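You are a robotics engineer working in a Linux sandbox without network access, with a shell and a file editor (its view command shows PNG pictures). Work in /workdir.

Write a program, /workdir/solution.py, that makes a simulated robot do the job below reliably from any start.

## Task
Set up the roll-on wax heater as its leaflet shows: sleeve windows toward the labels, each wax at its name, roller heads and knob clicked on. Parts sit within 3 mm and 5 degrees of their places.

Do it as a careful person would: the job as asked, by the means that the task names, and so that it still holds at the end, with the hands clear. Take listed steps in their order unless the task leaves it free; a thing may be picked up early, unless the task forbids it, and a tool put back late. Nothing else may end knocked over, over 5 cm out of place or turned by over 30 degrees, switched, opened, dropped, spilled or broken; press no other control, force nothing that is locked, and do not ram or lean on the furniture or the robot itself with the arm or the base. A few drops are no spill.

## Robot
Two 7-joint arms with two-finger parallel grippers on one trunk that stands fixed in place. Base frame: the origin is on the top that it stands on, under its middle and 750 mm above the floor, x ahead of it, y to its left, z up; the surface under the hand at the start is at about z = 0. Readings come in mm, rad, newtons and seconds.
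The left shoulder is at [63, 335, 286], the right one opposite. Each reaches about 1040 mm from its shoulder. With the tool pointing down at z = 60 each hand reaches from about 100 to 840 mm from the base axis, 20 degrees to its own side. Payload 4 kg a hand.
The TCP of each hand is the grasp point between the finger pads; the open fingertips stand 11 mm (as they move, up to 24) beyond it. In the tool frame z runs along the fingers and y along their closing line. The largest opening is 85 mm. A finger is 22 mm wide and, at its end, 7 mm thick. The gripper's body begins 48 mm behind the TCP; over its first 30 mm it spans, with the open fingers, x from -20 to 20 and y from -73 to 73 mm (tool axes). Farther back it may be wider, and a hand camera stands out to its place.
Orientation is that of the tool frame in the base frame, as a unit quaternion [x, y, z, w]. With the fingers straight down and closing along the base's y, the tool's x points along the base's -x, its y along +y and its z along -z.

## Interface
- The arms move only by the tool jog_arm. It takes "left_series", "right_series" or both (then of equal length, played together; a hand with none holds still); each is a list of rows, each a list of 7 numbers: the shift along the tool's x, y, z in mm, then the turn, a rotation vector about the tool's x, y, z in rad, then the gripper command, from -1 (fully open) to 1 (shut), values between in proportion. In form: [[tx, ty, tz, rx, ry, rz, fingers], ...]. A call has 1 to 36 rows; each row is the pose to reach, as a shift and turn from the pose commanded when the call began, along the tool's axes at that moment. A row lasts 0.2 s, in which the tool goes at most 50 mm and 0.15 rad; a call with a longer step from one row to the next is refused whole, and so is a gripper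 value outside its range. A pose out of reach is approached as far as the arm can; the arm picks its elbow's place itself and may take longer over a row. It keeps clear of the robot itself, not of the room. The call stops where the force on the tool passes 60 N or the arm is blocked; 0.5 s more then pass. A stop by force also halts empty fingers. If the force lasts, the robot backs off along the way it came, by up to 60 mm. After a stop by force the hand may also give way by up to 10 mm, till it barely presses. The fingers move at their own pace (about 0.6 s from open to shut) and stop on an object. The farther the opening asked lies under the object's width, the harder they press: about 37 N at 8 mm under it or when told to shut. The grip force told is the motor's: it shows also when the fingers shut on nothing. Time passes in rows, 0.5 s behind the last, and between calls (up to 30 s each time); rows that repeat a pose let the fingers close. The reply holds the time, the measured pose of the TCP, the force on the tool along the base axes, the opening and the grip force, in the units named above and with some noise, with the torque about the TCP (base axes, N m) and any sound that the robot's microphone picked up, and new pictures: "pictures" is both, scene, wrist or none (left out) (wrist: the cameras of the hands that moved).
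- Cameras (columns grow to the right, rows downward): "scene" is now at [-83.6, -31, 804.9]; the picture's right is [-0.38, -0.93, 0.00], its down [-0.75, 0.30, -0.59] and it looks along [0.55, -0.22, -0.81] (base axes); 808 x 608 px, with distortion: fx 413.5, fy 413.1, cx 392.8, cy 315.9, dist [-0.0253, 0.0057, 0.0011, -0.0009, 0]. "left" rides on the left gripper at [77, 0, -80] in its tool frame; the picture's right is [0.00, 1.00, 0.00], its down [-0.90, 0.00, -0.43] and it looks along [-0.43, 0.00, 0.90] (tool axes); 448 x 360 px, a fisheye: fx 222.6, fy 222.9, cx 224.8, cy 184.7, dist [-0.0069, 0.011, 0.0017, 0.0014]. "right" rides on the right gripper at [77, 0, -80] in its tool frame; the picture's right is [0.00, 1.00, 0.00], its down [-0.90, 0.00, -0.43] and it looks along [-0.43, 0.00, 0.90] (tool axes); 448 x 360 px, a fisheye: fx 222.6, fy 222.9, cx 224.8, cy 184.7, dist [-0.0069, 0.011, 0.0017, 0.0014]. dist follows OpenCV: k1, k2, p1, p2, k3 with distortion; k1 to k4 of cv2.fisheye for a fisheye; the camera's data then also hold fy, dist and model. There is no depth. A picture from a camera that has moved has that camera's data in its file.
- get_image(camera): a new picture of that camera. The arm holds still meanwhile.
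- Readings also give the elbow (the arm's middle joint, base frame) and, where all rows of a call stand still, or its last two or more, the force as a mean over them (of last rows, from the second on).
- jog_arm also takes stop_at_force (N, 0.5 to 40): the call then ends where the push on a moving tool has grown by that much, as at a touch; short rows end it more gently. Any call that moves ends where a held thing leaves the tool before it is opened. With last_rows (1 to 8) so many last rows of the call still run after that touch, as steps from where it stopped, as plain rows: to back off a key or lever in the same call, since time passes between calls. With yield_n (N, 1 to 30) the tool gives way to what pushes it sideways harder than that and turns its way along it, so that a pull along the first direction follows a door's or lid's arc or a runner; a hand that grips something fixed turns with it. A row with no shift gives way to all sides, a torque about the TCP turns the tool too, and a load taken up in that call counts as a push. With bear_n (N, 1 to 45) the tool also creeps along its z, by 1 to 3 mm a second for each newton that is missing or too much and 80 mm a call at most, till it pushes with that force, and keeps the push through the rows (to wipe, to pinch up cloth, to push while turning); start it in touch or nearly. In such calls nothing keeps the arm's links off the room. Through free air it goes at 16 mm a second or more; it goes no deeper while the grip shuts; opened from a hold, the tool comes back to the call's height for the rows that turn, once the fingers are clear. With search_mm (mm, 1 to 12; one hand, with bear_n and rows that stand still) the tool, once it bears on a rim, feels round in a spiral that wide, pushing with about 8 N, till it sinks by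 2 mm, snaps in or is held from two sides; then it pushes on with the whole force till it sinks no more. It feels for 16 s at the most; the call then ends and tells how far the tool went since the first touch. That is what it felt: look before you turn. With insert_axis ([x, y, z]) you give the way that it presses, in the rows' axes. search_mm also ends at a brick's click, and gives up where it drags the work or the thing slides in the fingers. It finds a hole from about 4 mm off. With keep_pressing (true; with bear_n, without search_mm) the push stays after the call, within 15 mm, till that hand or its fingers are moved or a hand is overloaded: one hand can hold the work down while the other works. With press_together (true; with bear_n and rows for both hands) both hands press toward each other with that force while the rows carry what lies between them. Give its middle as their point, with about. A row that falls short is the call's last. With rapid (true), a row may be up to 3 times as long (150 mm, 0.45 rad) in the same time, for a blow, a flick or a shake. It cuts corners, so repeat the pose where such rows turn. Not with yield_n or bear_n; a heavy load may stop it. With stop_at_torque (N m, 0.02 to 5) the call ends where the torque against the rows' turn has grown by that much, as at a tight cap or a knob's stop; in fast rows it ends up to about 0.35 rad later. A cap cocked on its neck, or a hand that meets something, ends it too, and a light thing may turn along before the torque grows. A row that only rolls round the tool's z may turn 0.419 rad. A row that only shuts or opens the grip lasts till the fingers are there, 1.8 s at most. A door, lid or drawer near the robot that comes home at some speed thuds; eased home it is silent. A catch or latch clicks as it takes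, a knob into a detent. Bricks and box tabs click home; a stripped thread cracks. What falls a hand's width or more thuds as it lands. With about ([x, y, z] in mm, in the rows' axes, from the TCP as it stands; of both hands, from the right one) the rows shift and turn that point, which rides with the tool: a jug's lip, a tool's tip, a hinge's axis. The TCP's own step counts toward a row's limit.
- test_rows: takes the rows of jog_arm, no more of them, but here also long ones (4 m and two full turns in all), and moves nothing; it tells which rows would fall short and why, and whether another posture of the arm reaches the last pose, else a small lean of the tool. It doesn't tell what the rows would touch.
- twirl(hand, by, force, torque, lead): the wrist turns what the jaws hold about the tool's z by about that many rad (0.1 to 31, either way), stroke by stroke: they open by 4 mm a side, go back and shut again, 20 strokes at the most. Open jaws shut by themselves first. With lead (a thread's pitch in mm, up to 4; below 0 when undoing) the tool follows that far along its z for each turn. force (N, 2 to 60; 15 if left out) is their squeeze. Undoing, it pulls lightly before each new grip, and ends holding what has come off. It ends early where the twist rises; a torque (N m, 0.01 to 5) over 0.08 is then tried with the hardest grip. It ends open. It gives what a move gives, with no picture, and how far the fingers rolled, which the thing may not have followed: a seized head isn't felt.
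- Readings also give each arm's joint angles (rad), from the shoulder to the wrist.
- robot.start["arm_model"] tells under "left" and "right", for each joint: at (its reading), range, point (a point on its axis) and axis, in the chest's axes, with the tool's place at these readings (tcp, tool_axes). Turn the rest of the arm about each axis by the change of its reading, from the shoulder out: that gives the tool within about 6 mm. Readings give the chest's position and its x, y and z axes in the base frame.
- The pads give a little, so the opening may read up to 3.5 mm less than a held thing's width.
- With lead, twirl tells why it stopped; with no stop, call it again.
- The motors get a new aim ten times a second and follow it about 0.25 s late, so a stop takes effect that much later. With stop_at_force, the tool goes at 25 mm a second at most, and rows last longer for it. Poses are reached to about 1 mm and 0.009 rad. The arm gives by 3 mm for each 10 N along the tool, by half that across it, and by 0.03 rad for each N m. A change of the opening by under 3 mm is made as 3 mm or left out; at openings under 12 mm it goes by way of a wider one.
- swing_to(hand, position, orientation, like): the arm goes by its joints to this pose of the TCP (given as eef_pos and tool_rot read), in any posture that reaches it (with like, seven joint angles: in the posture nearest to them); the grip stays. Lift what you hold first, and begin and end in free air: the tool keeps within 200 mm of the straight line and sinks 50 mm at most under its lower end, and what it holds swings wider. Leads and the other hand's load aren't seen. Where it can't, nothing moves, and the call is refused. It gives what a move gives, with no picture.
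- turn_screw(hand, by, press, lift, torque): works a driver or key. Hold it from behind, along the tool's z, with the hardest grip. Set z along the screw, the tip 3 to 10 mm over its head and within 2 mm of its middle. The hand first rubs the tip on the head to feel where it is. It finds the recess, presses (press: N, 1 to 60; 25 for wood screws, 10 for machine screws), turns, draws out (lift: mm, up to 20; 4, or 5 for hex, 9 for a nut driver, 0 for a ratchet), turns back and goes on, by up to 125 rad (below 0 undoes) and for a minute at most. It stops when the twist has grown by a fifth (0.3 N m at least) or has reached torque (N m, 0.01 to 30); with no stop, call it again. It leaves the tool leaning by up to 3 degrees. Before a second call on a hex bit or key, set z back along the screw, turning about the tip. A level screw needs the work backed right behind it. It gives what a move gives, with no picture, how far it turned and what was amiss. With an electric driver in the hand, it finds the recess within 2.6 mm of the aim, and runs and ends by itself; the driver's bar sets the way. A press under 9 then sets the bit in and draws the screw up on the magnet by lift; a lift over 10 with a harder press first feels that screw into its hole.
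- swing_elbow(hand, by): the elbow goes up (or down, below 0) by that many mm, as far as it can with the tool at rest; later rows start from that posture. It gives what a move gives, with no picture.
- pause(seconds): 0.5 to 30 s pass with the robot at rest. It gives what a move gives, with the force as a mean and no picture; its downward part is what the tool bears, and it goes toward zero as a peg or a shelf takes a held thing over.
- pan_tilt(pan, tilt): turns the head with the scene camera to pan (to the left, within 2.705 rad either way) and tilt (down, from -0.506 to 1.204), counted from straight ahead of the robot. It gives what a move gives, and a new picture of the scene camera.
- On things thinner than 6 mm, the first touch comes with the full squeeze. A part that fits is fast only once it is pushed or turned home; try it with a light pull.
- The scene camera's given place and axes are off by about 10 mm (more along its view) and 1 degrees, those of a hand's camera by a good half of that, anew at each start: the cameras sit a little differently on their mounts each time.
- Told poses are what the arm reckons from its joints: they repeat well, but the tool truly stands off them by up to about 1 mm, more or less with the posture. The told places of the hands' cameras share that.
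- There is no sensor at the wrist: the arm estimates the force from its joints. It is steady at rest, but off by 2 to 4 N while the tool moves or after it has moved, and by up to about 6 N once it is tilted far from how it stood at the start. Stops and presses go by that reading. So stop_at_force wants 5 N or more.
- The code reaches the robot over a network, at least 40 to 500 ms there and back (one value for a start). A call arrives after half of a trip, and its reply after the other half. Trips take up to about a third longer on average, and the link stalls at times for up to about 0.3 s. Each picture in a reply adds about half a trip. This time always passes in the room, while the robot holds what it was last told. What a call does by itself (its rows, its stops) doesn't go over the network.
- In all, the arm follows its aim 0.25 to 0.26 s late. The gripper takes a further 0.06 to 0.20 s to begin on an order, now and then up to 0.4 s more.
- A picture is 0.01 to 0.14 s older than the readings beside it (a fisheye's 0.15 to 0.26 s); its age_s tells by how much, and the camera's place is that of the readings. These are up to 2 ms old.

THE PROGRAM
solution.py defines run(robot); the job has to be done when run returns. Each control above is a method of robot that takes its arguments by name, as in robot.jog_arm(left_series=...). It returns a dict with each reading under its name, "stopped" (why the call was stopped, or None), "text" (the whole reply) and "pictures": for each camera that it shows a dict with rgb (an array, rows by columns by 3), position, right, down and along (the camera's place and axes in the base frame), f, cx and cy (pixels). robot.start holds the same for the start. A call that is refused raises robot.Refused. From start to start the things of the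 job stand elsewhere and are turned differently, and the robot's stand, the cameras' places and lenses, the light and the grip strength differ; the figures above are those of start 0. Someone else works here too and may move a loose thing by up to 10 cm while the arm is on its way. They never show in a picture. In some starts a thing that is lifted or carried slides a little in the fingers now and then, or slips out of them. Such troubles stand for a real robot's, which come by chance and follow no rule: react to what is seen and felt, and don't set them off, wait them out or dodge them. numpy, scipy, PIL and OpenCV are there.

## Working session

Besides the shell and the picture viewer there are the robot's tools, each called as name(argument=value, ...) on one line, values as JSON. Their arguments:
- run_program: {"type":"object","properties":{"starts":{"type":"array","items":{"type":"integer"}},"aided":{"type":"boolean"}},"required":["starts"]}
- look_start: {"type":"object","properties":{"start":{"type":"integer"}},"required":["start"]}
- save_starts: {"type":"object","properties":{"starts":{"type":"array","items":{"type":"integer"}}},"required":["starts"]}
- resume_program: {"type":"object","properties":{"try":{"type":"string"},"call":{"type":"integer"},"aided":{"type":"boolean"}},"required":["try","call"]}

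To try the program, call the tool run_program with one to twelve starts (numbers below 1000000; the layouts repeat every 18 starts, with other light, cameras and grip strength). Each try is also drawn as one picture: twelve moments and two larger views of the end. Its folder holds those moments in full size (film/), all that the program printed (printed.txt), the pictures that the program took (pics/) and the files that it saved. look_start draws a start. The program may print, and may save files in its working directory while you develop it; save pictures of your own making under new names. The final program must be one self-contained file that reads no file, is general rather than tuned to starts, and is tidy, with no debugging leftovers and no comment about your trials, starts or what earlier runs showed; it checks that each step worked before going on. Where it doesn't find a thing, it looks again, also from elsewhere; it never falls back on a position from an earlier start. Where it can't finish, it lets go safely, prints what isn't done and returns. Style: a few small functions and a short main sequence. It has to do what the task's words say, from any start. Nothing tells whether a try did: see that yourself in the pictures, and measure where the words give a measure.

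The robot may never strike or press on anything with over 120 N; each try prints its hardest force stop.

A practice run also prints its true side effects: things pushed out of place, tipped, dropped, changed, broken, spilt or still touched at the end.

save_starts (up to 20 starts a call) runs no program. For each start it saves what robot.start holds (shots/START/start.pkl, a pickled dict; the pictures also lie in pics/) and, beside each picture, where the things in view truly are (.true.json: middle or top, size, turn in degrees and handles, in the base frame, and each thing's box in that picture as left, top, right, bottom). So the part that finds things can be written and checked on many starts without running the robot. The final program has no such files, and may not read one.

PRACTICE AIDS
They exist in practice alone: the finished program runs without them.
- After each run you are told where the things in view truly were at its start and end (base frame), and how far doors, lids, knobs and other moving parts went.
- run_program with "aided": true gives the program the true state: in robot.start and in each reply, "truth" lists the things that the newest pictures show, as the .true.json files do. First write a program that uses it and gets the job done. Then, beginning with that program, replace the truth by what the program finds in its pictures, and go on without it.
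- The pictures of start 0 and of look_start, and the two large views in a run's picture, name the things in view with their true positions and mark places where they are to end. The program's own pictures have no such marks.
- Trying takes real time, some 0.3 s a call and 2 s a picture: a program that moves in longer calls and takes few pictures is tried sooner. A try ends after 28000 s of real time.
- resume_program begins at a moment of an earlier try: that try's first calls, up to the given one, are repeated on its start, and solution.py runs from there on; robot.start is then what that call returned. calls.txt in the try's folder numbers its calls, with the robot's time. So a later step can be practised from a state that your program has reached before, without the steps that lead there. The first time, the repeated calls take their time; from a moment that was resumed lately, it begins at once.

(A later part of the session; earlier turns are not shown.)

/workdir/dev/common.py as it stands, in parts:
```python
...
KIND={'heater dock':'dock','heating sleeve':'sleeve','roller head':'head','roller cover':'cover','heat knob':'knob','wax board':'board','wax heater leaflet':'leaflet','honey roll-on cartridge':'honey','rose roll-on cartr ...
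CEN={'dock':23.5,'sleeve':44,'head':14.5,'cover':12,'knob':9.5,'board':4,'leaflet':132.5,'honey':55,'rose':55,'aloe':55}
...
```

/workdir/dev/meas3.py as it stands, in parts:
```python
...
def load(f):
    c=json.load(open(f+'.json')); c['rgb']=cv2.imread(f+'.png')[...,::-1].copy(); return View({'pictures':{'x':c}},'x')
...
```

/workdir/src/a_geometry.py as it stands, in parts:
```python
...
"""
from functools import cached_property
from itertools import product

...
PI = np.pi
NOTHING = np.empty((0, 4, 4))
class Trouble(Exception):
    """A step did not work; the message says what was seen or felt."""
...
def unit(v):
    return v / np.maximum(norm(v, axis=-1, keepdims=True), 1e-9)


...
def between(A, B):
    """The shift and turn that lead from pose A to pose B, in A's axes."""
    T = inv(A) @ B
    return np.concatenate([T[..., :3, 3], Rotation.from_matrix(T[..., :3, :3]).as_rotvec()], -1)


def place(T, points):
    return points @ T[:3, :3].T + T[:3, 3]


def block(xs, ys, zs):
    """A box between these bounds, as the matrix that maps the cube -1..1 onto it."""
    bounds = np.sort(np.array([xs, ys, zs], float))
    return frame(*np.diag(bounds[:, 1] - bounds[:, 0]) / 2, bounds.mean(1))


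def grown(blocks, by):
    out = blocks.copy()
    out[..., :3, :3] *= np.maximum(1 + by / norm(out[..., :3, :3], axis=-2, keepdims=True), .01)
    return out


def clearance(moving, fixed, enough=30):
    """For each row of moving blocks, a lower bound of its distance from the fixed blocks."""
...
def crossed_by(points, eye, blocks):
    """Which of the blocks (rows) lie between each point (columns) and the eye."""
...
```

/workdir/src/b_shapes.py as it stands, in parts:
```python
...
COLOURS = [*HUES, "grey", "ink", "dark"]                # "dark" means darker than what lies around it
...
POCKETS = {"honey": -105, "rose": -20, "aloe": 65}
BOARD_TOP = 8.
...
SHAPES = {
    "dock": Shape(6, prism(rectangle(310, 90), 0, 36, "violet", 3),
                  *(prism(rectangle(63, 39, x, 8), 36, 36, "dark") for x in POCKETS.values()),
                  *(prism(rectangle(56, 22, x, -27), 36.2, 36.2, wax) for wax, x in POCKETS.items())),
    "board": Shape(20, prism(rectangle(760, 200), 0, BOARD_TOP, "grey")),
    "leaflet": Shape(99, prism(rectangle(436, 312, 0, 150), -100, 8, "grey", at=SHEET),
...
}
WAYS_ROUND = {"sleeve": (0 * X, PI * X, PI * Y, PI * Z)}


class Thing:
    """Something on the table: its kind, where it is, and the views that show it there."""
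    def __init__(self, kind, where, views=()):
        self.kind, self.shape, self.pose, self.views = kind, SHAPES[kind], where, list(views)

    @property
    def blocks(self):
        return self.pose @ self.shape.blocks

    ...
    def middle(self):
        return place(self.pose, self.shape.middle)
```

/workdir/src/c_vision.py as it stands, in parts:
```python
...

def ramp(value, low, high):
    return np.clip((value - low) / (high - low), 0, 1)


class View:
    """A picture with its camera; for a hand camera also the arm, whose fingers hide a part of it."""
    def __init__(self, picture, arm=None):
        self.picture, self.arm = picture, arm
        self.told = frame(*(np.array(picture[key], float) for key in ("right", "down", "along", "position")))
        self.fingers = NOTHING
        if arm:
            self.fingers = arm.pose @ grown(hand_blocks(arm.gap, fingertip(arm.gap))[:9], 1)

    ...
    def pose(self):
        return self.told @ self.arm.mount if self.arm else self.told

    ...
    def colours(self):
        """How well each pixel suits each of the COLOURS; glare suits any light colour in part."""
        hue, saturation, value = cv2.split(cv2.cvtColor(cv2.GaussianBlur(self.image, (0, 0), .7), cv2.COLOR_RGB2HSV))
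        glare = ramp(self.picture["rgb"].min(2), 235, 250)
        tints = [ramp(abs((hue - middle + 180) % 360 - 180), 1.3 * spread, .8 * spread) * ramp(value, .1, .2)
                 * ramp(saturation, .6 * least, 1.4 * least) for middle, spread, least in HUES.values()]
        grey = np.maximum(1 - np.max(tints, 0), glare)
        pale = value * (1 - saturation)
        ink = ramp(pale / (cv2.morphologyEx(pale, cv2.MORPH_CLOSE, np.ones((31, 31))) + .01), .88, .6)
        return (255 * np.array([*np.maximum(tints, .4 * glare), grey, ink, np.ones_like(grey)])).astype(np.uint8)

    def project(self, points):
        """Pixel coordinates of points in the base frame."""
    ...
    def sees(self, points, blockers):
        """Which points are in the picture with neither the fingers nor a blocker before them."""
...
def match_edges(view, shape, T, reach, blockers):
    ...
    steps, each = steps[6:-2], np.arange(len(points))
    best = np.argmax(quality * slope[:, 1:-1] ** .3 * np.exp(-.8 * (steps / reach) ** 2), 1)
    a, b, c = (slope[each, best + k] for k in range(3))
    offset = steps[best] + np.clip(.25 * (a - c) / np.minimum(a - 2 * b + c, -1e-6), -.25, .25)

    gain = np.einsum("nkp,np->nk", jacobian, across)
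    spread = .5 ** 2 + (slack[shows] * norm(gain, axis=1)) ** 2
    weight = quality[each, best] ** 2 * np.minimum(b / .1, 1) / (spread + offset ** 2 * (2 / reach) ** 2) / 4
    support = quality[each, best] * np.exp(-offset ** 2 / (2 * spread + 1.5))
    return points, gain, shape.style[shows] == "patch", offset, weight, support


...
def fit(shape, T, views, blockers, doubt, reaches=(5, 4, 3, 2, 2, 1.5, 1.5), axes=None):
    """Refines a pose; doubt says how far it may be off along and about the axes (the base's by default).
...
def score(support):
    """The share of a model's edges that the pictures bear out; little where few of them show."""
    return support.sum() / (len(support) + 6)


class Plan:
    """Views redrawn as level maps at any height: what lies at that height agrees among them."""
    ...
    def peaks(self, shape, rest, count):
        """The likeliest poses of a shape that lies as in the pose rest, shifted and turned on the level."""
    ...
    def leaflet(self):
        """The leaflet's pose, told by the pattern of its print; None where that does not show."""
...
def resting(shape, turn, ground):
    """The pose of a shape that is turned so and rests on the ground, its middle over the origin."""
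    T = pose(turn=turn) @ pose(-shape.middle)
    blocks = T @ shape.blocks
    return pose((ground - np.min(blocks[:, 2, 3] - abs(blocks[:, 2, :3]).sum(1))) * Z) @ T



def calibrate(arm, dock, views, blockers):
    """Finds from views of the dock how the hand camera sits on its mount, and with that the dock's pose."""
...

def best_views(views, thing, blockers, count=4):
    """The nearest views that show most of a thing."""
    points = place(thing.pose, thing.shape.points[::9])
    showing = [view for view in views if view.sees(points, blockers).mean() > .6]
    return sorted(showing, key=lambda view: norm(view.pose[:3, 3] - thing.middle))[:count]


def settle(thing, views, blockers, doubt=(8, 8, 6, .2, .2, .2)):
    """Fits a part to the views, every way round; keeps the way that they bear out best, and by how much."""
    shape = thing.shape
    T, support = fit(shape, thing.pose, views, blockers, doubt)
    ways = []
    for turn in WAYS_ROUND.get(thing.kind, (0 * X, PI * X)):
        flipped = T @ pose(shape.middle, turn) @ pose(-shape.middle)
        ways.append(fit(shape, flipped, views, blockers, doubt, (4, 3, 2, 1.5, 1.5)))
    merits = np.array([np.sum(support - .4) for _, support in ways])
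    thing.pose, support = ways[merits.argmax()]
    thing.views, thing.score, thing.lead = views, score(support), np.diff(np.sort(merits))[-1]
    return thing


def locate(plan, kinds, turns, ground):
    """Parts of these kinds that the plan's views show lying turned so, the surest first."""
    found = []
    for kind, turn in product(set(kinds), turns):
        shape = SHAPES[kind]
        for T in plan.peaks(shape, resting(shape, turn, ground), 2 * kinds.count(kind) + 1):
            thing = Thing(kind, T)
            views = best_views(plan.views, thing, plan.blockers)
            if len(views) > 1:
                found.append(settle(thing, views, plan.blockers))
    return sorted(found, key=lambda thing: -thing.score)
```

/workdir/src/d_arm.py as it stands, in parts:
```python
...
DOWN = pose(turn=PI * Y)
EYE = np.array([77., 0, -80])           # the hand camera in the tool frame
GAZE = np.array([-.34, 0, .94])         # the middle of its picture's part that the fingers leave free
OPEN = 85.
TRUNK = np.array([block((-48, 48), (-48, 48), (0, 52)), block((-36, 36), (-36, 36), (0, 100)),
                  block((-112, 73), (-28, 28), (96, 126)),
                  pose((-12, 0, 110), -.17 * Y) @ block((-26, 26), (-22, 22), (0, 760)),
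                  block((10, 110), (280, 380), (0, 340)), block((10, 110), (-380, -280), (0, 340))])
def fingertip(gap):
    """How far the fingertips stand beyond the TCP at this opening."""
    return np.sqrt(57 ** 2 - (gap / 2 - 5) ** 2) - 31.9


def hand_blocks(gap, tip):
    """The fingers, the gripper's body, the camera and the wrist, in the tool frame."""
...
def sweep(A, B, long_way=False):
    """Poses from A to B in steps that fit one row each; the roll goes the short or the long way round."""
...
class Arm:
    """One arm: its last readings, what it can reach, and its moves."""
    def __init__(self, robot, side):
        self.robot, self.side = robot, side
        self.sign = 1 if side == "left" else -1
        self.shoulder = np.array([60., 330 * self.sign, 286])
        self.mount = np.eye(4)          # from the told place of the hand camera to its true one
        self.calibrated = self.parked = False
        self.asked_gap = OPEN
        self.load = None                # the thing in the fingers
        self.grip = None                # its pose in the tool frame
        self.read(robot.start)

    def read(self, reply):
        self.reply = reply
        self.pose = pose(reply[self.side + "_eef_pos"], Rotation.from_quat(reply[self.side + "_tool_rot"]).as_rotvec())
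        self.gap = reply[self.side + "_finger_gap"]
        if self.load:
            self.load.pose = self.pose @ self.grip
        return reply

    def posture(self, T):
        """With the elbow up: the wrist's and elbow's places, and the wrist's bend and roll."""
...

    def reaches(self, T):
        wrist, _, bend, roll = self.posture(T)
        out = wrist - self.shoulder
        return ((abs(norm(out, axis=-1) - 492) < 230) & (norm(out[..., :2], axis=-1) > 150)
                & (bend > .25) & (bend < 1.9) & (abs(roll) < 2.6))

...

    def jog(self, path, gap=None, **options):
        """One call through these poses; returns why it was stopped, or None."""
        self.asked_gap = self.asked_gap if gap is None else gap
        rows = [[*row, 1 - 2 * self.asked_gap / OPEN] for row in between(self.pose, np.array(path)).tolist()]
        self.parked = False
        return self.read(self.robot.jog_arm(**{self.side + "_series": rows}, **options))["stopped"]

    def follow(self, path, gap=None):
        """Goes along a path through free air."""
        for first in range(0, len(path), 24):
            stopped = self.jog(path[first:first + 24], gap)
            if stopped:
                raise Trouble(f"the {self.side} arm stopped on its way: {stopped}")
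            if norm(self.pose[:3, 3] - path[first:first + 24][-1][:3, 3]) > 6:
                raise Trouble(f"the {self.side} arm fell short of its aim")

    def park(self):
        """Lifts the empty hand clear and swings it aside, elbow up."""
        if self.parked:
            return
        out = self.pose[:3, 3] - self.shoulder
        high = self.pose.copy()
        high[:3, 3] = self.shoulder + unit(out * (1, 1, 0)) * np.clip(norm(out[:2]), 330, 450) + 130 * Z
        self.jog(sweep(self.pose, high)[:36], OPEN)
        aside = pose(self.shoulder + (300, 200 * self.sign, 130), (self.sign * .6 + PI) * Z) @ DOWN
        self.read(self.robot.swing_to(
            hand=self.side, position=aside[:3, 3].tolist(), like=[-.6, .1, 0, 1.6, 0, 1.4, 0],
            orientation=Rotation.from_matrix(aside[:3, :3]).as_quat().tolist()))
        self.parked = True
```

```bash
cd /workdir && python3 - <<'EOF'
import pickle
for s in range(0,18,3):
    st=pickle.load(open(f'shots/{s}/start.pkl','rb')); print(s,[(k,p['f'],p['fy'],p['cx'],p['cy'],[round(float(x),4) for x in p['dist']]) for k,p in st['pictures'].items()])
EOF
```

```text
0 [('scene', 413.5, 413.1, 392.8, 315.9, [-0.0253, 0.0057, 0.0011, -0.0009, 0.0]), ('right', 222.6, 222.9, 224.8, 184.7, [-0.0069, 0.011, 0.0017, 0.0014]), ('left', 222.6, 222.9, 224.8, 184.7, [-0.0069, 0.011, 0.0017, 0.0014])]
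3 [('scene', 434.0, 433.6, 392.8, 315.9, [-0.0253, 0.0057, 0.0011, -0.0009, 0.0]), ('right', 222.6, 222.9, 224.8, 184.7, [-0.0069, 0.011, 0.0017, 0.0014]), ('left', 222.6, 222.9, 224.8, 184.7, [-0.0069, 0.011, 0.0017, 0.0014])]
6 [('scene', 348.3, 347.9, 392.8, 315.9, [-0.0253, 0.0057, 0.0011, -0.0009, 0.0]), ('right', 222.6, 222.9, 224.8, 184.7, [-0.0069, 0.011, 0.0017, 0.0014]), ('left', 222.6, 222.9, 224.8, 184.7, [-0.0069, 0.011, 0.0017, 0.0014])]
9 [('scene', 381.6, 381.3, 392.8, 315.9, [-0.0253, 0.0057, 0.0011, -0.0009, 0.0]), ('right', 222.6, 222.9, 224.8, 184.7, [-0.0069, 0.011, 0.0017, 0.0014]), ('left', 222.6, 222.9, 224.8, 184.7, [-0.0069, 0.011, 0.0017, 0.0014])]
12 [('scene', 350.5, 350.2, 392.8, 315.9, [-0.0253, 0.0057, 0.0011, -0.0009, 0.0]), ('right', 222.6, 222.9, 224.8, 184.7, [-0.0069, 0.011, 0.0017, 0.0014]), ('left', 222.6, 222.9, 224.8, 184.7, [-0.0069, 0.011, 0.0017, 0.0014])]
15 [('scene', 343.8, 343.5, 392.8, 315.9, [-0.0253, 0.0057, 0.0011, -0.0009, 0.0]), ('right', 222.6, 222.9, 224.8, 184.7, [-0.0069, 0.011, 0.0017, 0.0014]), ('left', 222.6, 222.9, 224.8, 184.7, [-0.0069, 0.011, 0.0017, 0.0014])]
```

```bash
cd /workdir && python3 - <<'EOF'
s=open('src/a_geometry.py').read()
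s=s.replace("from functools import cached_property\n","from collections import namedtuple\nfrom functools import cache, cached_property\n")
s=s.replace('''def block(xs''','''def raised(T, by):
    return pose(np.multiply.outer(by, Z)) @ T


def level(*shape_of_box):
    pass


def block(xs''').replace('''def level(*shape_of_box):
    pass


''','')
open('src/a_geometry.py','w').write(s)

s=open('src/b_shapes.py').read()
s=s.replace('''WAYS_ROUND = {"sleeve": (0 * X, PI * X, PI * Y, PI * Z)}
''','''PARTS = [kind for kind in SHAPES if kind not in ("dock", "board", "leaflet")]
RESTS = [0 * X, PI / 2 * X, PI / 2 * Y]                 # standing, on the broad side, on the narrow side
''').replace('''        self.kind, self.shape, self.pose, self.views = kind, SHAPES[kind], where, list(views)
''','''        self.kind, self.shape, self.pose, self.views = kind, SHAPES[kind], where, list(views)
        self.score = 0.                 # how well the views bear it out
''')
open('src/b_shapes.py','w').write(s)

s=open('src/c_vision.py').read()
s=s.replace("np.maximum(tints, .4 * glare)","np.maximum(tints, .7 * glare)")
s=s.replace('''    support = quality[each, best] * np.exp(-offset ** 2 / (2 * spread + 1.5))
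''','''    support = quality[each, best] * np.exp(-offset ** 2 / (2 * spread + 1.5))
    support[(view.picture["rgb"][row, column].min((1, 2)) > 245)] = NEUTRAL
''').replace('''def ramp(''','''NEUTRAL = .4                            # the support of an edge that tells neither for nor against a model


def ramp(''')
s=s[:s.index("def best_views")]+'''def best_views(views, thing, blockers, count=4):
    """The nearest views that show most of a thing."""
    points = place(thing.pose, thing.shape.points[::9])
    showing = [view for view in views if view.sees(points, blockers).mean() > .6]
    return sorted(showing, key=lambda view: norm(view.pose[:3, 3] - thing.middle))[:count]


def merit(fitted):
    return np.sum(fitted[1] - NEUTRAL)


def settle(thing, views, blockers):
    """Fits a part to the views every way round, and keeps the way that they bear out best."""
    shape, doubt = thing.shape, (8, 8, 6 if len(views) > 1 else 1, .2, .2, .2)
    T, _ = fit(shape, thing.pose, views, blockers, doubt)
    turns = (0 * X, PI * X, PI * Y, PI * Z) if thing.kind == "sleeve" else (0 * X, PI * X)
    ways = [T @ pose(shape.middle, turn) @ pose(-shape.middle) for turn in turns]
    thing.pose, support = max((fit(shape, way, views, blockers, doubt, (4, 3, 2, 1.5, 1.5)) for way in ways), key=merit)
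    thing.views, thing.score = views, score(support)
    return thing


def lay_flat(thing, ground, blockers):
    """Takes a part to lie flat on the ground, unless its views clearly show that it does not."""
    shape, up = thing.shape, thing.pose[:3, abs(thing.pose[2, :3]).argmax()]
    if thing.kind == "knob" and abs(thing.pose[2, 2]) < .7:
        up = Z - thing.pose[:3, 2] * thing.pose[2, 2]
    turn = Rotation.align_vectors(Z, up * np.sign(up[2]))[0] * Rotation.from_matrix(thing.pose[:3, :3])
    flat = pose(thing.middle * (1, 1, 0)) @ resting(shape, turn.as_rotvec(), ground)
    flat, support = fit(shape, flat, thing.views, blockers, (5, 5, .3, .003, .003, .1))
    if score(support) > thing.score - FLAT:
        thing.pose, thing.score = flat, max(thing.score, score(support))


def locate(plan, kinds, rests, ground):
    """Parts of these kinds that the plan's views seem to show lying in one of these ways, the surest first."""
    found = []
    for kind, turn in product(dict.fromkeys(kinds), rests):
        shape = SHAPES[kind]
        for T in plan.peaks(shape, resting(shape, turn, ground), 2 * kinds.count(kind) + 1):
            thing = Thing(kind, T)
            views = best_views(plan.views, thing, plan.blockers)
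            if len(views) >= min(len(plan.views), 2):
                found.append(settle(thing, views, plan.blockers))
    return sorted(found, key=lambda thing: -thing.score)
FLAT = .04
'''
s=s.replace('''    blocks = T @ shape.blocks
    return pose((ground - np.min(blocks[:, 2, 3] - abs(blocks[:, 2, :3]).sum(1))) * Z) @ T
''','''    return raised(T, ground - place(T, shape.points)[:, 2].min())
''')
open('src/c_vision.py','w').write(s)

s=open('src/d_arm.py').read()
a=s.index("    def reaches(self"); b=s.index("    def blocks(self")
s=s[:a]+'''    def strain(self, T):
        """How near a pose lies to the limits of the arm: 0 well within them, 1 at the first."""
        wrist, _, bend, roll = self.posture(T)
        out = wrist - self.shoulder
        return np.max([(norm(out, axis=-1) - 645) / 80, (345 - norm(out, axis=-1)) / 85,
                       (230 - norm(out[..., :2], axis=-1)) / 90, (.6 - bend) / .4, (bend - 1.55) / .4,
                       (abs(roll) - 1.9) / .8, 0 * roll], 0)

    def aloft(self, T, height):
        """The pose lifted to this height, and drawn in as far as the arm's length asks for that."""
        T = raised(T, max(height - T[2, 3], 0))
        out = self.posture(T)[0] - self.shoulder
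        excess = norm(out[:2]) - np.sqrt(max(712 ** 2 - out[2] ** 2, 0))
        return pose(-max(excess, 0) * unit(out * (1, 1, 0))) @ T

'''+s[b:]
a=s.index("    def jog(self")
s=s[:a]+'''    def jog(self, path, gap=None, **options):
        """One call through these poses; returns why it was stopped, or None."""
        self.asked_gap = self.asked_gap if gap is None else gap
        rows = [[*row, 1 - 2 * self.asked_gap / OPEN] for row in between(self.pose, np.array(path)).tolist()]
        self.parked = False
        reply = self.read(self.robot.jog_arm(**{self.side + "_series": rows}, **options))
        self.clicked |= any(sound in str(reply.get("heard")) for sound in ("snap", "click"))
        if self.load and self.gap < self.asked_gap + 2.5:
            part, self.load, part.score = self.load, None, 0
            raise Trouble(f"the {part.kind} slipped out of the fingers")
        return reply["stopped"]

    def follow(self, path, gap=None):
        """Goes along a path through free air and comes to rest."""
        path = [*path, path[-1], path[-1]]
        for first in range(0, len(path), 30):
            stopped = self.jog(path[first:first + 30], gap)
            if stopped:
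                raise Trouble(f"the {self.side} arm stopped on its way: {stopped}")
            if norm(self.pose[:3, 3] - path[first:first + 30][-1][:3, 3]) > 30:
                raise Trouble(f"the {self.side} arm fell short of its aim")
            self.raise_elbow()
        if norm(self.pose[:3, 3] - path[-1][:3, 3]) > 2:
            self.jog(sweep(self.pose, path[-1]))

    def feel(self, goal, force, step=4.):
        """Goes straight toward a pose till something resists with this force; tells whether it did."""
        count = min(int(norm(goal[:3, 3] - self.pose[:3, 3]) / step) + 1, 36)
        change = np.arange(1, count + 1)[:, None] / count * between(self.pose, goal)
        return bool(self.jog(self.pose @ pose(change[:, :3], change[:, 3:]), stop_at_force=force))

    def raise_elbow(self):
        sag = self.posture(self.pose)[1] - self.reply[self.side + "_elbow"]
        if norm(sag) > 70 and sag[2] > 5:
            self.read(self.robot.swing_elbow(hand=self.side, by=float(sag[2])))

    def look(self):
        return View(self.robot.get_image(camera=self.side)["pictures"][self.side], self)

    def park(self):
        """Lifts the empty hand clear and swings it aside, elbow up."""
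        if self.parked:
            return
        self.jog(sweep(self.pose, self.aloft(self.pose, 400))[:36], OPEN)
        aside = pose(self.shoulder + (300, 200 * self.sign, 130), (self.sign * .6 + PI) * Z) @ DOWN
        self.read(self.robot.swing_to(
            hand=self.side, position=aside[:3, 3].tolist(), like=[-.6, .1, 0, 1.6, 0, 1.4, 0],
            orientation=Rotation.from_matrix(aside[:3, :3]).as_quat().tolist()))
        self.parked = True
'''
s=s.replace("self.calibrated = self.parked = False","self.calibrated = self.parked = self.clicked = False")
open('src/d_arm.py','w').write(s)
EOF
cat > src/e_bench.py <<'EOF'


# ---------------------------------------------------------------- the bench: what lies where, and ways through it

def slab(height):
    return block((-2000, 2000), (-2000, 2000), (-200, height))[None]


def solids(things):
    return np.concatenate([NOTHING, *(thing.blocks for thing in things)])


def room(arm, poses, hand, fixed):
    """How far the arm stays from the fixed blocks at each pose; far below zero where it cannot get there."""
    gaps, reached = np.full(len(poses), -999.), arm.strain(poses) < 1
    if reached.any():
        gaps[reached] = clearance(arm.blocks(poses[reached], hand), fixed)
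    return gaps


class Bench:
    """What is known of the things on the table, and the moves and looks that keep clear of them."""

    def __init__(self, robot):
        self.robot = robot
        self.arms = [Arm(robot, side) for side in ("left", "right")]    # the one nearer the dock comes first
        self.dock = self.board = self.leaflet = None
        self.loose, self.seated = [], []
        self.headroom = 280             # hands travel above this, for what has not been seen
        self.random = np.random.default_rng(0)

    def things(self, *but):
        return [thing for thing in (self.dock, self.leaflet, *self.seated, *self.loose) if thing and thing not in but]

    def blockers(self, *but):
        """What may hide a thing from a camera."""
        return np.concatenate([TRUNK, grown(solids(thing for thing in self.things(*but) if thing.score), -1)])

    def obstacles(self, arm, *but):
        other = self.arms[arm is self.arms[0]]
        resting_arm = other.blocks(other.pose[None], hand_blocks(OPEN, 24))[0] if other.parked else NOTHING
        return np.concatenate([TRUNK, resting_arm, solids(self.things(arm.load, *but))])

    def ground(self, point):
        """The height of the board or the table under a point."""
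        on_board = self.board and (abs(place(inv(self.board.pose), point)) < self.board.shape.size / 2)[:2].all()
        return BOARD_TOP if on_board else 0.

    def route(self, arm, goal, gap):
        """A free path to the goal: up, across (by a detour if need be) and down; None if there is none."""
        hand = hand_blocks(max(gap, arm.gap), fingertip(min(gap, arm.gap)))
        hand = np.concatenate([hand, arm.grip @ arm.load.shape.blocks]) if arm.load else hand
        fixed = np.concatenate([self.obstacles(arm), slab(0)])
        above = np.concatenate([fixed, slab(self.headroom - 12)])
        least = np.minimum(room(arm, np.array([arm.pose, goal]), hand, fixed) - 2, 10)
        detours = [arm.shoulder + r * np.array([np.cos(a), np.sin(a), 0]) for r in (300, 420, 540)
                   for a in np.arange(-5, 6) * .4]
        options = []
        for height in range(140, 460, 30):
            start, end = arm.aloft(arm.pose, height), arm.aloft(goal, height)
            up, down = sweep(arm.pose, start), sweep(end, goal)
            if (all(room(arm, path, hand, fixed).min() > margin for path, margin in zip((up, down), least))
                    and room(arm, np.array([start, end]), hand, above).min() > 12):
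                for long_way in (False, True):
                    across = sweep(start, end, long_way)
                    options.append((len(up) + len(across) + len(down) + height / 30, up, [across], down))
                    for spot in detours:
                        via = across[len(across) // 2].copy()
                        via[:2, 3] = spot[:2]
                        length = (norm(via - start) + norm(end - via)) / 30
                        options.append((len(up) + max(length, len(across)) + len(down) + height / 30 + 4, up, [start, via, end], down))
        for _, up, across, down in sorted(options, key=lambda option: option[0]):
            across = across[0] if len(across) == 1 else np.concatenate([sweep(*across[:2]), sweep(*across[1:])])
            if room(arm, across, hand, above).min() > 12:
                return np.concatenate([up, up[-1:], across, across[-1:], down])
        return None

    def go(self, arm, goal, gap=None):
        path = self.route(arm, goal, arm.gap if gap is None else gap)
        if path is None:
            raise Trouble(f"the {arm.side} arm finds no free way")
        arm.follow(path, gap)

    def view(self, arm, target, distance, direction=-Z, *but):
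        """Looks at a point from about this distance and direction; None where the arm cannot get to do that."""
        leans = [0 * X] + [a * np.array([np.cos(b), np.sin(b), 0]) for a in (.2, .4, .6) for b in np.arange(8) * PI / 4]
        turns = (pose(turn=leans)[:, None] @ pose(turn=np.arange(24)[:, None] * PI / 12 * Z) @ DOWN).reshape(-1, 4, 4)
        farther = np.array([1, 1.12, 1.25, 1.45, 1.8])
        poses = np.concatenate([pose(target) @ turns @ pose(-EYE - k * distance * GAZE) for k in farther])
        cost = (3 * norm(poses[:, :3, :3] @ GAZE - unit(direction), axis=1) + np.arccos(-poses[:, 2, 2].clip(-1, 1))
                + .12 * abs(arm.posture(poses)[3] - arm.posture(arm.pose)[3]) + np.repeat(2.5 * farther, len(turns)))
        poses = poses[np.argsort(cost + arm.strain(poses) ** 2)]
        poses = poses[(arm.strain(poses) < .85) & (poses[:, 2, 3] > self.headroom + 10)][:900]
        poses = poses[~crossed_by(poses[:, :3] @ np.r_[EYE, 1], target, self.blockers(*but)).any(0)]
        fixed = np.concatenate([self.obstacles(arm), slab(self.headroom - 15)])
        for goal in poses[room(arm, poses, hand_blocks(OPEN, fingertip(OPEN)), fixed) > 15][:6]:
            path = self.route(arm, goal, arm.gap if arm.load else OPEN)
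            if path is not None:
                arm.follow(path, None if arm.load else OPEN)
                return arm.look()
        return None

    def views(self, arm, target, distance, heading, count, *but, slant=.6):
        """Looks at a point from so many sides, the first time toward the heading."""
        directions = (place(pose(turn=2 * PI * k / count * Z), unit(heading * (1, 1, 0))) for k in range(count))
        views = [self.view(arm, target, distance, slant * direction - Z, *but) for direction in directions]
        return [view for view in views if view]

    def scene(self, target):
        """The head camera's view of a point."""
        out = target - self.robot.start["pictures"]["scene"]["position"]
        reply = self.robot.pan_tilt(pan=float(np.arctan2(out[1], out[0])),
                                    tilt=float(np.clip(np.arctan2(-out[2], norm(out[:2])), .5, 1.2)))
        return View(reply["pictures"]["scene"])

    def use(self, arm):
        """Gets the other arm out of the way, and this one's camera calibrated."""
        self.arms[arm is self.arms[0]].park()
        if not arm.calibrated:
            views = self.views(arm, self.dock.middle, 330, self.dock.pose[:3, 0], 3, self.dock, slant=.4)
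            calibrate(arm, self.dock, views, self.blockers(self.dock))
            calibrate(arm, self.dock, views + self.close_views_of_dock(arm), self.blockers(self.dock))
            arm.calibrated = True
        return arm

    def close_views_of_dock(self, arm):
        T = self.dock.pose
        views = [self.view(arm, place(T, np.array([x, 0, 30])), 200, T[:3, :3] @ direction, self.dock)
                 for x, direction in ((-60, (.4, 0, -1)), (0, (0, .5, -1)), (60, (-.4, 0, -1)), (0, (0, -.3, -1)))]
        return [view for view in views if view]


# ---------------------------------------------------------------- finding things

def find_large(kind, views, middle, radius, blockers, least):
    """The dock or the board as the views show it; None where they do not."""
    shape, ground = SHAPES[kind], BOARD_TOP * (kind == "dock")
    fits = [fit(shape, T, views, blockers, (20, 20, 8 if kind == "dock" else 1, .01, .01, .2), (7, 5, 4, 3, 2, 2, 2))
            for T in Plan(views, middle, radius, blockers).peaks(shape, raised(np.eye(4), ground), 4)]
    T, support = max(fits, key=lambda fitted: score(fitted[1]), default=(None, np.zeros(1)))
    if score(support) < least:
        return None
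    thing = Thing(kind, T, views)
    thing.score = score(support)
    return thing


def find_dock(bench):
    """Finds the dock with the head camera, then with the nearer hand, and the leaflet beside it."""
    for arm in bench.arms:
        arm.park()
    for heading in (0, -.9, .9, -1.7, 1.7):
        ahead = 450 * np.array([np.cos(heading), np.sin(heading), 0])
        bench.dock = find_large("dock", [bench.scene(ahead)], ahead, 700, NOTHING, .55)
        if bench.dock:
            break
    else:
        raise Trouble("the dock is not to be seen")
    bench.arms.sort(key=lambda arm: norm(arm.shoulder - bench.dock.middle))
    arm, dock = bench.arms[0], bench.dock
    views = bench.views(arm, dock.middle, 370, dock.pose[:3, 0], 3, dock, slant=.36)
    dock.pose = (find_large("dock", views, dock.middle, 200, TRUNK, .3) or dock).pose
    calibrate(arm, dock, views, TRUNK)


def survey(bench, arm, shift=(0, 0), height=380):
    """Views from above, all round the dock."""
    ring = [(220, 160), (440, 160), (440, -160), (220, -160), (0, -160), (-220, -160), (-440, -160), (-440, 160), (-220, 160)]
    views = [bench.view(arm, place(bench.dock.pose, np.r_[np.add(spot, shift), 60]), height - 60) for spot in ring]
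    return [view for view in views if view]


def adopt(bench, found, least):
    """Adds the parts that show well enough and take up no room that something else has."""
    for thing in found:
        body = grown(thing.blocks[None, :1], -6)
        if thing.score > least and thing.middle[2] > 0 and clearance(body, bench.blockers())[0] > 0:
            bench.loose.append(thing)


def missing(bench):
    """The kinds of the parts that have not been seen for sure, one entry for each part."""
    sure = [thing.kind for thing in bench.seated + bench.loose if thing.score > SURE]
    return [kind for kind in PARTS for _ in range((1 if kind in ("knob", *POCKETS) else 3) - sure.count(kind))]


def take_stock(bench):
    """Finds the dock, the leaflet, the board and the loose parts."""
    find_dock(bench)
    arm, dock = bench.arms[0], bench.dock
    views = dock.views + survey(bench, arm)
    where = Plan(views[:3], dock.middle, 600, TRUNK).leaflet()
    if where is None:
        where = Plan(views + [bench.scene(dock.middle)], dock.middle, 700, TRUNK).leaflet()
    if where is None:
        raise Trouble("the leaflet is not to be seen, so the hands cannot be kept clear of it")
    bench.leaflet = Thing("leaflet", where)
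    bench.leaflet.score, bench.headroom = 1, 125
    calibrate(arm, dock, views + bench.close_views_of_dock(arm), bench.blockers(dock))
    arm.calibrated = True
    bench.board = find_large("board", views, dock.middle, 300, bench.blockers(), .35)
    plan = Plan(views, dock.middle, 620, bench.blockers())
    adopt(bench, locate(plan, missing(bench), RESTS, 4), LIKELY)


def search(bench, kind, effort):
    """Looks again for a part: with the head camera, or from other places with a hand."""
    kinds, dock = [kind] * 3, bench.dock
    if effort % 2:
        views = survey(bench, bench.use(bench.arms[0]), bench.random.uniform(-90, 90, 2), 300)
        plans = [Plan(views, dock.middle, 700, bench.blockers())]
    else:
        for arm in bench.arms:
            arm.park()
        views = [bench.scene(place(dock.pose, x * X)) for x in (-200, 200)]
        for view in views:
            seen, _ = fit(dock.shape, dock.pose, [view], bench.blockers(dock), (20, 20, 20, .02, .02, .02), (12, 9, 7, 5, 3, 2, 2))
            view.told = dock.pose @ inv(seen) @ view.told
        plans = [Plan([view], dock.middle, 700, bench.blockers()) for view in views]
    for plan in plans:
        adopt(bench, locate(plan, kinds, RESTS, 4), LIKELY - .03 * effort)


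def inspect(bench, part):
    """Looks at a part from close by; where it is not as thought, finds out what lies around there.

    Gives the part as it now lies, or None.
    """
    arm = bench.use(bench.arms[0])
    lost, spot = not part.score, part.middle
    if lost:
        bench.loose.remove(part)
        spot = spot * (1, 1, 0) + 30 * Z
        views = bench.views(arm, spot, 280, arm.shoulder - spot, 3, bench.dock, *bench.seated, slant=.4)
    else:
        side = part.pose[:3, 1 if abs(part.pose[2, 1]) < .7 else 0]
        views = bench.views(arm, spot, 180, side * np.sign(side @ (spot - arm.pose[:3, 3]) + 1e-6), 2, part)
        bench.loose.remove(part)
        if views and settle(part, views, bench.blockers()).score > SURE:
            rivals = [Thing(kind, part.pose @ pose(shift * Z, turn)) for kind, shift, turn in LOOKALIKES.get(part.kind, ())]
            best = max([part] + [settle(rival, views, bench.blockers()) for rival in rivals], key=lambda thing: thing.score)
            lay_flat(best, bench.ground(best.middle), bench.blockers())
            bench.loose.append(best)
            return best if best is part else None
        views += bench.views(arm, spot, 280, np.cross(Z, side), 2, slant=.4)
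    if views:
        for near in [thing for thing in bench.loose if norm((thing.middle - spot)[:2]) < 200]:
            if settle(near, best_views(views, near, bench.blockers(near)) or near.views, bench.blockers(near)).score < LIKELY:
                bench.loose.remove(near)
        plan = Plan(views, spot, 230, bench.blockers())
        kinds = list(dict.fromkeys([part.kind, *missing(bench)]))
        adopt(bench, locate(plan, kinds, RESTS, 4) + locate(plan, [part.kind] * lost, RESTS, BOARD_TOP + 36), SURE - .05)
    return None


SURE, LIKELY = .55, .45
LOOKALIKES = {"head": [("cover", 0, 0 * X)], "cover": [("head", 0, 0 * X)]}
EOF
cat > src/f_plan.py <<'EOF'


# ---------------------------------------------------------------- choosing how to hold and carry a part

HOLDS = {"knob": ((10,), (6, 3, 0)),    # where on a part's axis the fingers aim, and how far their tips go past that
         "sleeve": ((72, 44, 16), (10, 4, -2, -8, -14)),
         **{wax: ((91, 70, 51, 30, 12), (10, 4, -2, -8, -14)) for wax in POCKETS},
         "head": ((6,), (4.3, 2, 0, -2, -4)),
         "cover": ((12,), (7, 4, 1, -2))}
BACK_OFF = 50                           # a hand comes to a part, and leaves it, along its fingers from this far
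Move = namedtuple("Move", "cost arm grip width opening end release seats")


@cache
def grips(kind):
    """All ways to hold a part: the tool's poses in its frame, the widths held, and a cost for poor holds."""
    shape, (anchors, depths) = SHAPES[kind], HOLDS[kind]
    yaws = np.arange(0, 2 * PI, PI / 12 if kind == "knob" else PI / 2)
    yaw, pitch, anchor, depth = np.array(list(product(yaws, np.arange(24) * PI / 12, anchors, depths))).T
    widths = np.where(abs(np.cos(yaw)) > .5, *shape.size[1::-1]).round() if kind != "knob" else 0 * yaw + 30
    tips = pose(anchor[:, None] * Z, yaw[:, None] * Z) @ pose(turn=pitch[:, None] * Y) @ DOWN @ pose(depth[:, None] * Z)
    pad = np.array([(x, 0, -z, 1) for x in np.arange(-10, 11, 2) for z in np.arange(1, 36, 2)]).T
    area = 4 * (abs(inv(shape.blocks[0]) @ tips @ pad)[:, :3].max(1) < 1).sum(1)
    palm = clearance(tips[:, None] @ block((-20, 20), (-40, 40), (-120, -48)), shape.blocks)
    good = (area > 80) & (palm > 0)
    cost = 1 - np.minimum(area / 450, 1) + .02 * (depths[0] - depth) + .4 * (widths > shape.size[1] + 1)
    return (tips @ pose(-fingertip(widths)[:, None] * Z))[good], widths[good], cost[good]


def access(bench, arm, part, poses, widths, holders=()):
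    """What it costs to open and shut the fingers on a part at each pose, and how wide they may open there."""
    cost, opening = np.full(len(poses), np.inf), widths + 8
    fixed = bench.obstacles(arm, part, *holders)
    floor = np.concatenate([slab(0), solids([*holders, bench.board] if bench.board else holders)])
    ways = [poses @ pose(-back * Z) for back in (0, BACK_OFF / 2, BACK_OFF)]
    strain = np.max([arm.strain(way) for way in (*ways, raised(poses, 25))], 0)
    possible = (poses[:, 2, 2] < -.45) & (abs(poses[:, 2, 1]) < .65) & (strain < .93)
    for width, spare in product(set(widths), (9, 20)):
        which = np.flatnonzero(possible & (widths == width))
        hand = hand_blocks(min(width + spare, OPEN), fingertip(width))
        which = which[room(arm, poses[which], hand, floor) > 1.4]
        gaps = np.min([room(arm, way[which], hand, fixed) for way in ways], 0)
        new = np.where(gaps > 2, .5 * (spare < 20) + 12 / gaps.clip(1) ** 1.5, np.inf)
        opening[which] = np.where(new < cost[which], min(width + spare, OPEN), opening[which])
        cost[which] = np.minimum(new, cost[which])
    return cost + 1.5 * np.arccos(-poses[:, 2, 2].clip(-1, 1)) ** 2 + strain ** 2, opening


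def cloth_under(part, poses, widths):
    """For each pose, how much of the place for the open fingertips shows the colour of the towel."""
    tips = np.array([(x, side, 25, 1) for x in (-12, 12) for side in (-1, 1)], float)
    points = np.einsum("nij,nkj->nki", poses[:, :3], tips * np.c_[0 * widths + 1, widths / 2 + 12, np.ones((len(widths), 2))][:, None])
    shown = [cv2.remap(view.colours[COLOURS.index("teal")], np.float32(view.project(points)), None, cv2.INTER_NEAREST)
             for view in part.views]
    return np.min(shown, 0).mean(1) / 255


def resting_places(bench, part, turns):
    """Poses in which the part could be set down on free parts of the board, turned in these ways."""
    T, shape = (bench.board or bench.dock).pose, part.shape
    spots = place(T, np.array([(x, y, 0.) for x in range(-340, 341, 20) for y in range(-60, 61, 20)])) * (1, 1, 0)
    others = np.concatenate([TRUNK, solids(bench.things(part))])
    free = clearance(pose(spots)[:, None] @ block((-1, 1), (-1, 1), (10, 120)), others, 110)
    worth, chosen = free - .25 * abs(norm((spots - bench.arms[0].shoulder)[:, :2], axis=1) - 430), []
    for i in np.argsort(-worth):
        if len(chosen) < 6 and free[i] > 30 and all(norm(spots[i] - spot) > 70 for spot in chosen):
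            chosen.append(spots[i])
    poses = [pose(spot, yaw * Z) @ resting(shape, turn, bench.ground(spot))
             for spot, turn, yaw in product(chosen, turns, np.arange(12) * PI / 6)]
    poses = [P for P in poses if len({bench.ground(place(P @ shape.blocks[0], np.array(corner)))
                                      for corner in product((-1.1, 1.1), repeat=3)}) == 1]
    poses = np.reshape(poses, (-1, 4, 4))
    return poses[clearance(poses[:, None] @ shape.blocks, others) > 12]


def moves(bench, arm, part, where, ends, step=None):
    """The ways for an arm to take a part from where it lies to each of the ends; with a step, into its seat."""
    holds, widths, cost = grips(part.kind)
    chosen = holds[:, 2, 2] < (-.95 if step else 1)
    holds, widths, cost = holds[chosen], widths[chosen], cost[chosen]
    taking, openings = access(bench, arm, part, where @ holds, widths, getattr(part, "holders", ()))
    cost = cost + taking + (4 * cloth_under(part, where @ holds, widths) if where is part.pose and part.views else 0)
    if step:
        cost += 8 * (1 + holds[:, 2, 2])
    end, hold = (index.ravel() for index in np.meshgrid(np.arange(len(ends)), np.argsort(cost)[:np.isfinite(cost).sum()]))
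    poses = ends[end] @ holds[hold]
    rough = cost[hold] + 1.5 * np.arccos(-poses[:, 2, 2].clip(-1, 1)) ** 2 + arm.strain(poses) ** 2
    rough[(poses[:, 2, 2] > -.45) | (arm.strain(poses) > .93)] = np.inf
    best = np.argsort(rough)[:min(np.isfinite(rough).sum(), 2500)]
    end, hold, poses = end[best], hold[best], poses[best]
    leaving, releases = access(bench, arm, part, poses, widths[hold], step.holders if step else ())
    if step:
        leaving[arm.strain(raised(poses, step.depth + HOVER)) > .93] = np.inf
    total, found = cost[hold] + leaving, {}
    for i in np.argsort(total)[:np.isfinite(total).sum()]:
        found.setdefault(end[i], Move(total[i], arm, holds[hold[i]], widths[hold[i]], openings[hold[i]],
                                      ends[end[i]], releases[i], bool(step)))
    return list(found.values())


def plan_move(bench, arms, part, where, step, stops):
    """The first of the moves that take a part to its seat with so many stops to set it down; None if there are none."""
    if stops:
        turns = RESTS[:1] if stops == 1 else [*RESTS, *([-PI / 2 * X] if part.kind == "sleeve" else [])]
        ends = resting_places(bench, part, turns)
    else:
        ends = step.goal @ pose(turn=step.turns[:, None] * Z)
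    options = [move for arm in arms for move in moves(bench, arm, part, where, ends, None if stops else step)]
    options.sort(key=lambda move: move.cost)
    if not stops:
        return next(iter(options), None)
    scored = []
    for move in options[:40 // stops ** 2]:
        onward = plan_move(bench, arms, part, move.end, step, stops - 1)
        if onward:
            scored.append(move._replace(cost=move.cost + onward.cost))
        if len(scored) > 3 - stops:
            break
    return min(scored, key=lambda move: move.cost, default=None)


def choose_move(bench, part, step):
    """A move that brings a part on its way: with few stops, with ease, and with the nearer arm if it can."""
    best = None
    for count, stops in ((1, 0), (1, 1), (1, 2), (2, 0), (2, 1), (2, 2), (2, 3)):
        move = plan_move(bench, bench.arms[:count], part, part.pose, step, stops)
        if move:
            move = move._replace(cost=move.cost + stops + count)
            best = min(best or move, move, key=lambda option: option.cost)
        if best and best.cost < 4.5 + 4 * stops + 8 * (count - 1):
            break
    return best


HOVER = 45
EOF
cat > src/g_job.py <<'EOF'


# ---------------------------------------------------------------- the steps of the leaflet

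class Step:
    """One part to be seated: where it goes in its holder, and how deep it goes in."""

    def __init__(self, name, kind, holder, offset, depth, clicks=False):
        self.name, self.kind, self.holder, self.offset, self.depth, self.clicks = name, kind, holder, offset, depth, clicks
        self.turns = np.arange(0, 2 * PI, {"knob": PI / 6, "sleeve": 2 * PI}.get(kind, PI))    # that change nothing
        self.part = None

    @property
    def holders(self):
        """What lies under the part, from the dock up."""
        return [*self.holder.holders, self.holder.part] if isinstance(self.holder, Step) else [self.holder]

    @property
    def goal(self):
        return self.holders[-1].pose @ pose(self.offset)

    def nearest(self, T):
        """Of the poses that count as seated, the one nearest to T."""
        return min(self.goal @ pose(turn=self.turns[:, None] * Z), key=lambda goal: norm(between(goal, T)[3:]))


def leaflet_steps(dock):
    sleeves = [Step(f"{wax} sleeve", "sleeve", dock, (x, 8, 16), 20) for wax, x in POCKETS.items()]
    waxes = [Step(f"{wax} cartridge", wax, sleeve, (0, 0, 10), 78) for wax, sleeve in zip(POCKETS, sleeves)]
    heads = [Step(f"{wax.kind} roller head", "head", wax, (0, 0, 102), 8, clicks=True) for wax in waxes]
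    covers = [Step(f"{wax} cover", "cover", head, (0, 0, 12), 17) for wax, head in zip(POCKETS, heads)]
    return [Step("knob", "knob", dock, (128, 4, 36), 11, clicks=True), *sleeves, *waxes, *heads, *covers]
EOF
cat > dev/t_plan.py <<'EOF'
exec(open('/workdir/dev/common.py').read())
import json
class FR:
    def __init__(s,st): s.start=st
def truth_things(s):
    out={}
    for f in ('scene','left','right'):
        for t in json.load(open(f'/workdir/shots/{s}/pics/000_{f}.true.json'))['things']:
            if t['name'] in KIND: out[(t['name'],tuple(t['centre']))]=t
    return list(out.values())
def thing_of(t,board,rng):
    k=KIND[t['name']]; sh=SHAPES[k]; tilt=t['tilt']; h=t['foot_top_z'][1]-t['foot_top_z'][0]
    R=pose(turn=np.radians(t['yaw'])*Z)
    if tilt>60:
        ax=X if abs(h-sh.size[1])<abs(h-sh.size[0]) else Y
        R=R@pose(turn=np.radians(tilt)*ax*rng.choice([-1,1]))
    elif tilt>2:
        y=place(inv(board.pose),np.array(t['centre'])); a=board.pose[:3,0]*-np.sign(y[1]) if abs(abs(y[1])-100)<abs(abs(y[0])-380) else board.pose[:3,1]*np.sign(y[0])
        R=pose(turn=np.radians(tilt)*a)@R
    T=pose(t['centre'])@R@pose(-CEN[k]*Z)
    if k=='leaflet': T=T@pose((0,-96.5,0))
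    if tilt<=2: T[2,3]=t['foot_top_z'][0]
    th=Thing(k,T); th.score=1; return th
def make_bench(s,seed=0):
    rng=np.random.default_rng(seed)
    st=pickle.load(open(f'/workdir/shots/{s}/start.pkl','rb')); b=Bench(FR(st)); tr=truth_things(s)
    b.dock=thing_of([t for t in tr if t['name']=='heater dock'][0],None,rng)
    bt=[t for t in tr if t['name']=='wax board']
    b.board=thing_of(bt[0],None,rng) if bt else Thing('board',b.dock.pose@pose((0,-42,-8)))
    b.leaflet=thing_of([t for t in tr if 'leaflet' in t['name']][0],None,rng)
    b.loose=[thing_of(t,b.board,rng) for t in tr if KIND[t['name']] in PARTS]
    b.arms.sort(key=lambda arm: norm(arm.shoulder - b.dock.middle)); b.headroom=125
    for a in b.arms: a.pose=pose(a.shoulder + (300, 200 * a.sign, 130), (a.sign * .6 + PI) * Z) @ DOWN; a.parked=True
    return b
def dry(b):
    out=[]
    for step in leaflet_steps(b.dock):
        txt=step.kind[:2]+':'; t0=time.time()
        for part in [p for p in b.loose if p.kind==step.kind]:
            m=choose_move(b,part,step)
            if m: break
        for n in range(5):
            if m is None: txt+='NONE%s'%part.middle.round(); break
            a=m.arm; pre=part.pose@m.grip@pose(-BACK_OFF*Z); a.load=None; a.gap=85
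            r1=b.route(a,pre,m.opening); a.pose=raised(part.pose@m.grip,25); a.gap=m.width; a.load=part; a.grip=inv(m.grip)
            goal=raised(m.end@m.grip,step.depth+HOVER if m.seats else 25); r2=b.route(a,goal,m.width); a.load=None; a.pose=m.end@m.grip@pose(-BACK_OFF*Z)
            lean=lambda T: int(round(np.degrees(np.arccos(-T[2,2].clip(-1,1)))))
            plain=m.seats and m.cost<3.6 and r1 is not None and r2 is not None and a is b.arms[0]
            txt+='.' if plain else '[%s%.1f %d>%d w%d o%d/%d%s%s]'%('' if a is b.arms[0] else 'OTHER ',m.cost,lean(part.pose@m.grip),lean(m.end@m.grip),m.width,m.opening-m.width,m.release-m.width,' NOROUTE1' if r1 is None else '',' NOROUTE2' if r2 is None else '')
            if a is not b.arms[0]: a.pose=pose(a.shoulder + (300, 200 * a.sign, 130), (a.sign * .6 + PI) * Z) @ DOWN
            part.pose=m.end
            if m.seats: break
            m=choose_move(b,part,step)
        part.pose=step.goal; step.part=part; b.loose.remove(part); b.seated.append(part)
        out.append(txt+('(%.0fs)'%(time.time()-t0) if time.time()-t0>4 else ''))
    return ' '.join(out)
if __name__=='__main__':
    for s in map(int,sys.argv[1:]): print(s,dry(make_bench(s)),flush=True)
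EOF
export OMP_NUM_THREADS=1; (python3 dev/t_plan.py 0 1 2 3 4 5 6 7 8 > tmp/p1.txt 2>&1 &  python3 dev/t_plan.py 9 10 11 12 13 14 15 16 17 > tmp/p2.txt 2>&1; wait); cat tmp/p1.txt tmp/p2.txt
```

```text
0 kn:. sl:. sl:. sl:. ho:. ro:[4.9 45>45 w50 o20/20]. al:NONE[ 372. -451.   13.] he:. he:. he:. co:. co:. co:.
1 kn:. sl:. sl:. sl:. ho:. ro:. al:[5.3 35>60 w50 o20/20]. he:. he:. he:. co:. co:[7.5 0>0 w56 o9/9] co:.
2 kn:. sl:[3.8 30>30 w62 o20/20]. sl:. sl:. ho:. ro:. al:. he:. he:. he:. co:. co:. co:.
3 kn:. sl:. sl:. sl:. ho:. ro:. al:. he:. he:. he:. co:. co:. co:.
4 kn:. sl:[4.0 30>30 w62 o20/20]. sl:. sl:. ho:. ro:. al:. he:. he:. he:. co:. co:. co:.
5 kn:. sl:[3.8 30>30 w38 o20/20]. sl:. sl:NONE[57. 70. 19.] ho:. ro:. al:[4.7 45>45 w50 o20/20]. he:. he:. he:. co:. co:. co:.
6 kn:[6.2 14>45 w30 o20/20]. sl:. sl:. sl:. ho:. ro:. al:. he:. he:. he:. co:. co:. co:.
7 kn:[5.6 30>30 w30 o9/20]. sl:. sl:. sl:. ho:. ro:. al:NONE[ 591. -669.   13.] he:. he:. he:. co:[4.3 30>30 w56 o20/20]. co:[4.1 15>15 w56 o20/9] co:.
8 kn:[4.5 30>30 w30 o20/20]. sl:[5.2 45>45 w38 o20/20]. sl:. sl:. ho:[5.9 0>0 w26 o20/20][4.7 30>60 w26 o20/20]. ro:[4.4 45>45 w26 o20/20]. al:[5.5 30>60 w50 o20/20]. he:. he:. he:. co:[4.3 30>30 w56 o20/20]. co:. co:[7.4 0>0 w56 o9/9]
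9 kn:. sl:. sl:. sl:. ho:. ro:. al:. he:. he:. he:. co:. co:. co:.
10 kn:. sl:. sl:. sl:NONE[838. 370.  44.] ho:. ro:[7.4 30>30 w26 o20/20][5.4 30>60 w26 o20/20]. al:[6.0 30>60 w50 o20/20]. he:. he:. he:. co:. co:. co:.
11 kn:[OTHER 4.6 15>15 w30 o20/20] sl:. sl:. sl:. ho:. ro:. al:. he:. he:. he:. co:[5.9 45>45 w56 o20/20]. co:[5.9 45>45 w56 o9/20]. co:[OTHER 4.9 2>15 w56 o20/20].
12 kn:. sl:. sl:. sl:. ho:. ro:. al:. he:. he:. he:. co:. co:. co:.
13 kn:. sl:. sl:. sl:. ho:NONE[ 827. -453.   13.] ro:. al:. he:. he:. he:. co:. co:. co:.
14 kn:. sl:. sl:. sl:NONE[880. 376.  44.] ho:. ro:. al:[6.0 35>60 w50 o20/20]. he:. he:. he:. co:. co:. co:.
15 kn:[4.5 15>30 w30 o20/20]. sl:[3.2 21>30 w38 o20/20]. sl:. sl:. ho:. ro:. al:. he:. he:. he:. co:. co:. co:.
16 kn:. sl:. sl:. sl:. ho:[5.9 29>60 w50 o20/20 NOROUTE2]. ro:. al:. he:. he:. he:. co:. co:. co:.
17 kn:. sl:. sl:. sl:. ho:. ro:. al:. he:. he:. he:. co:. co:. co:.
```

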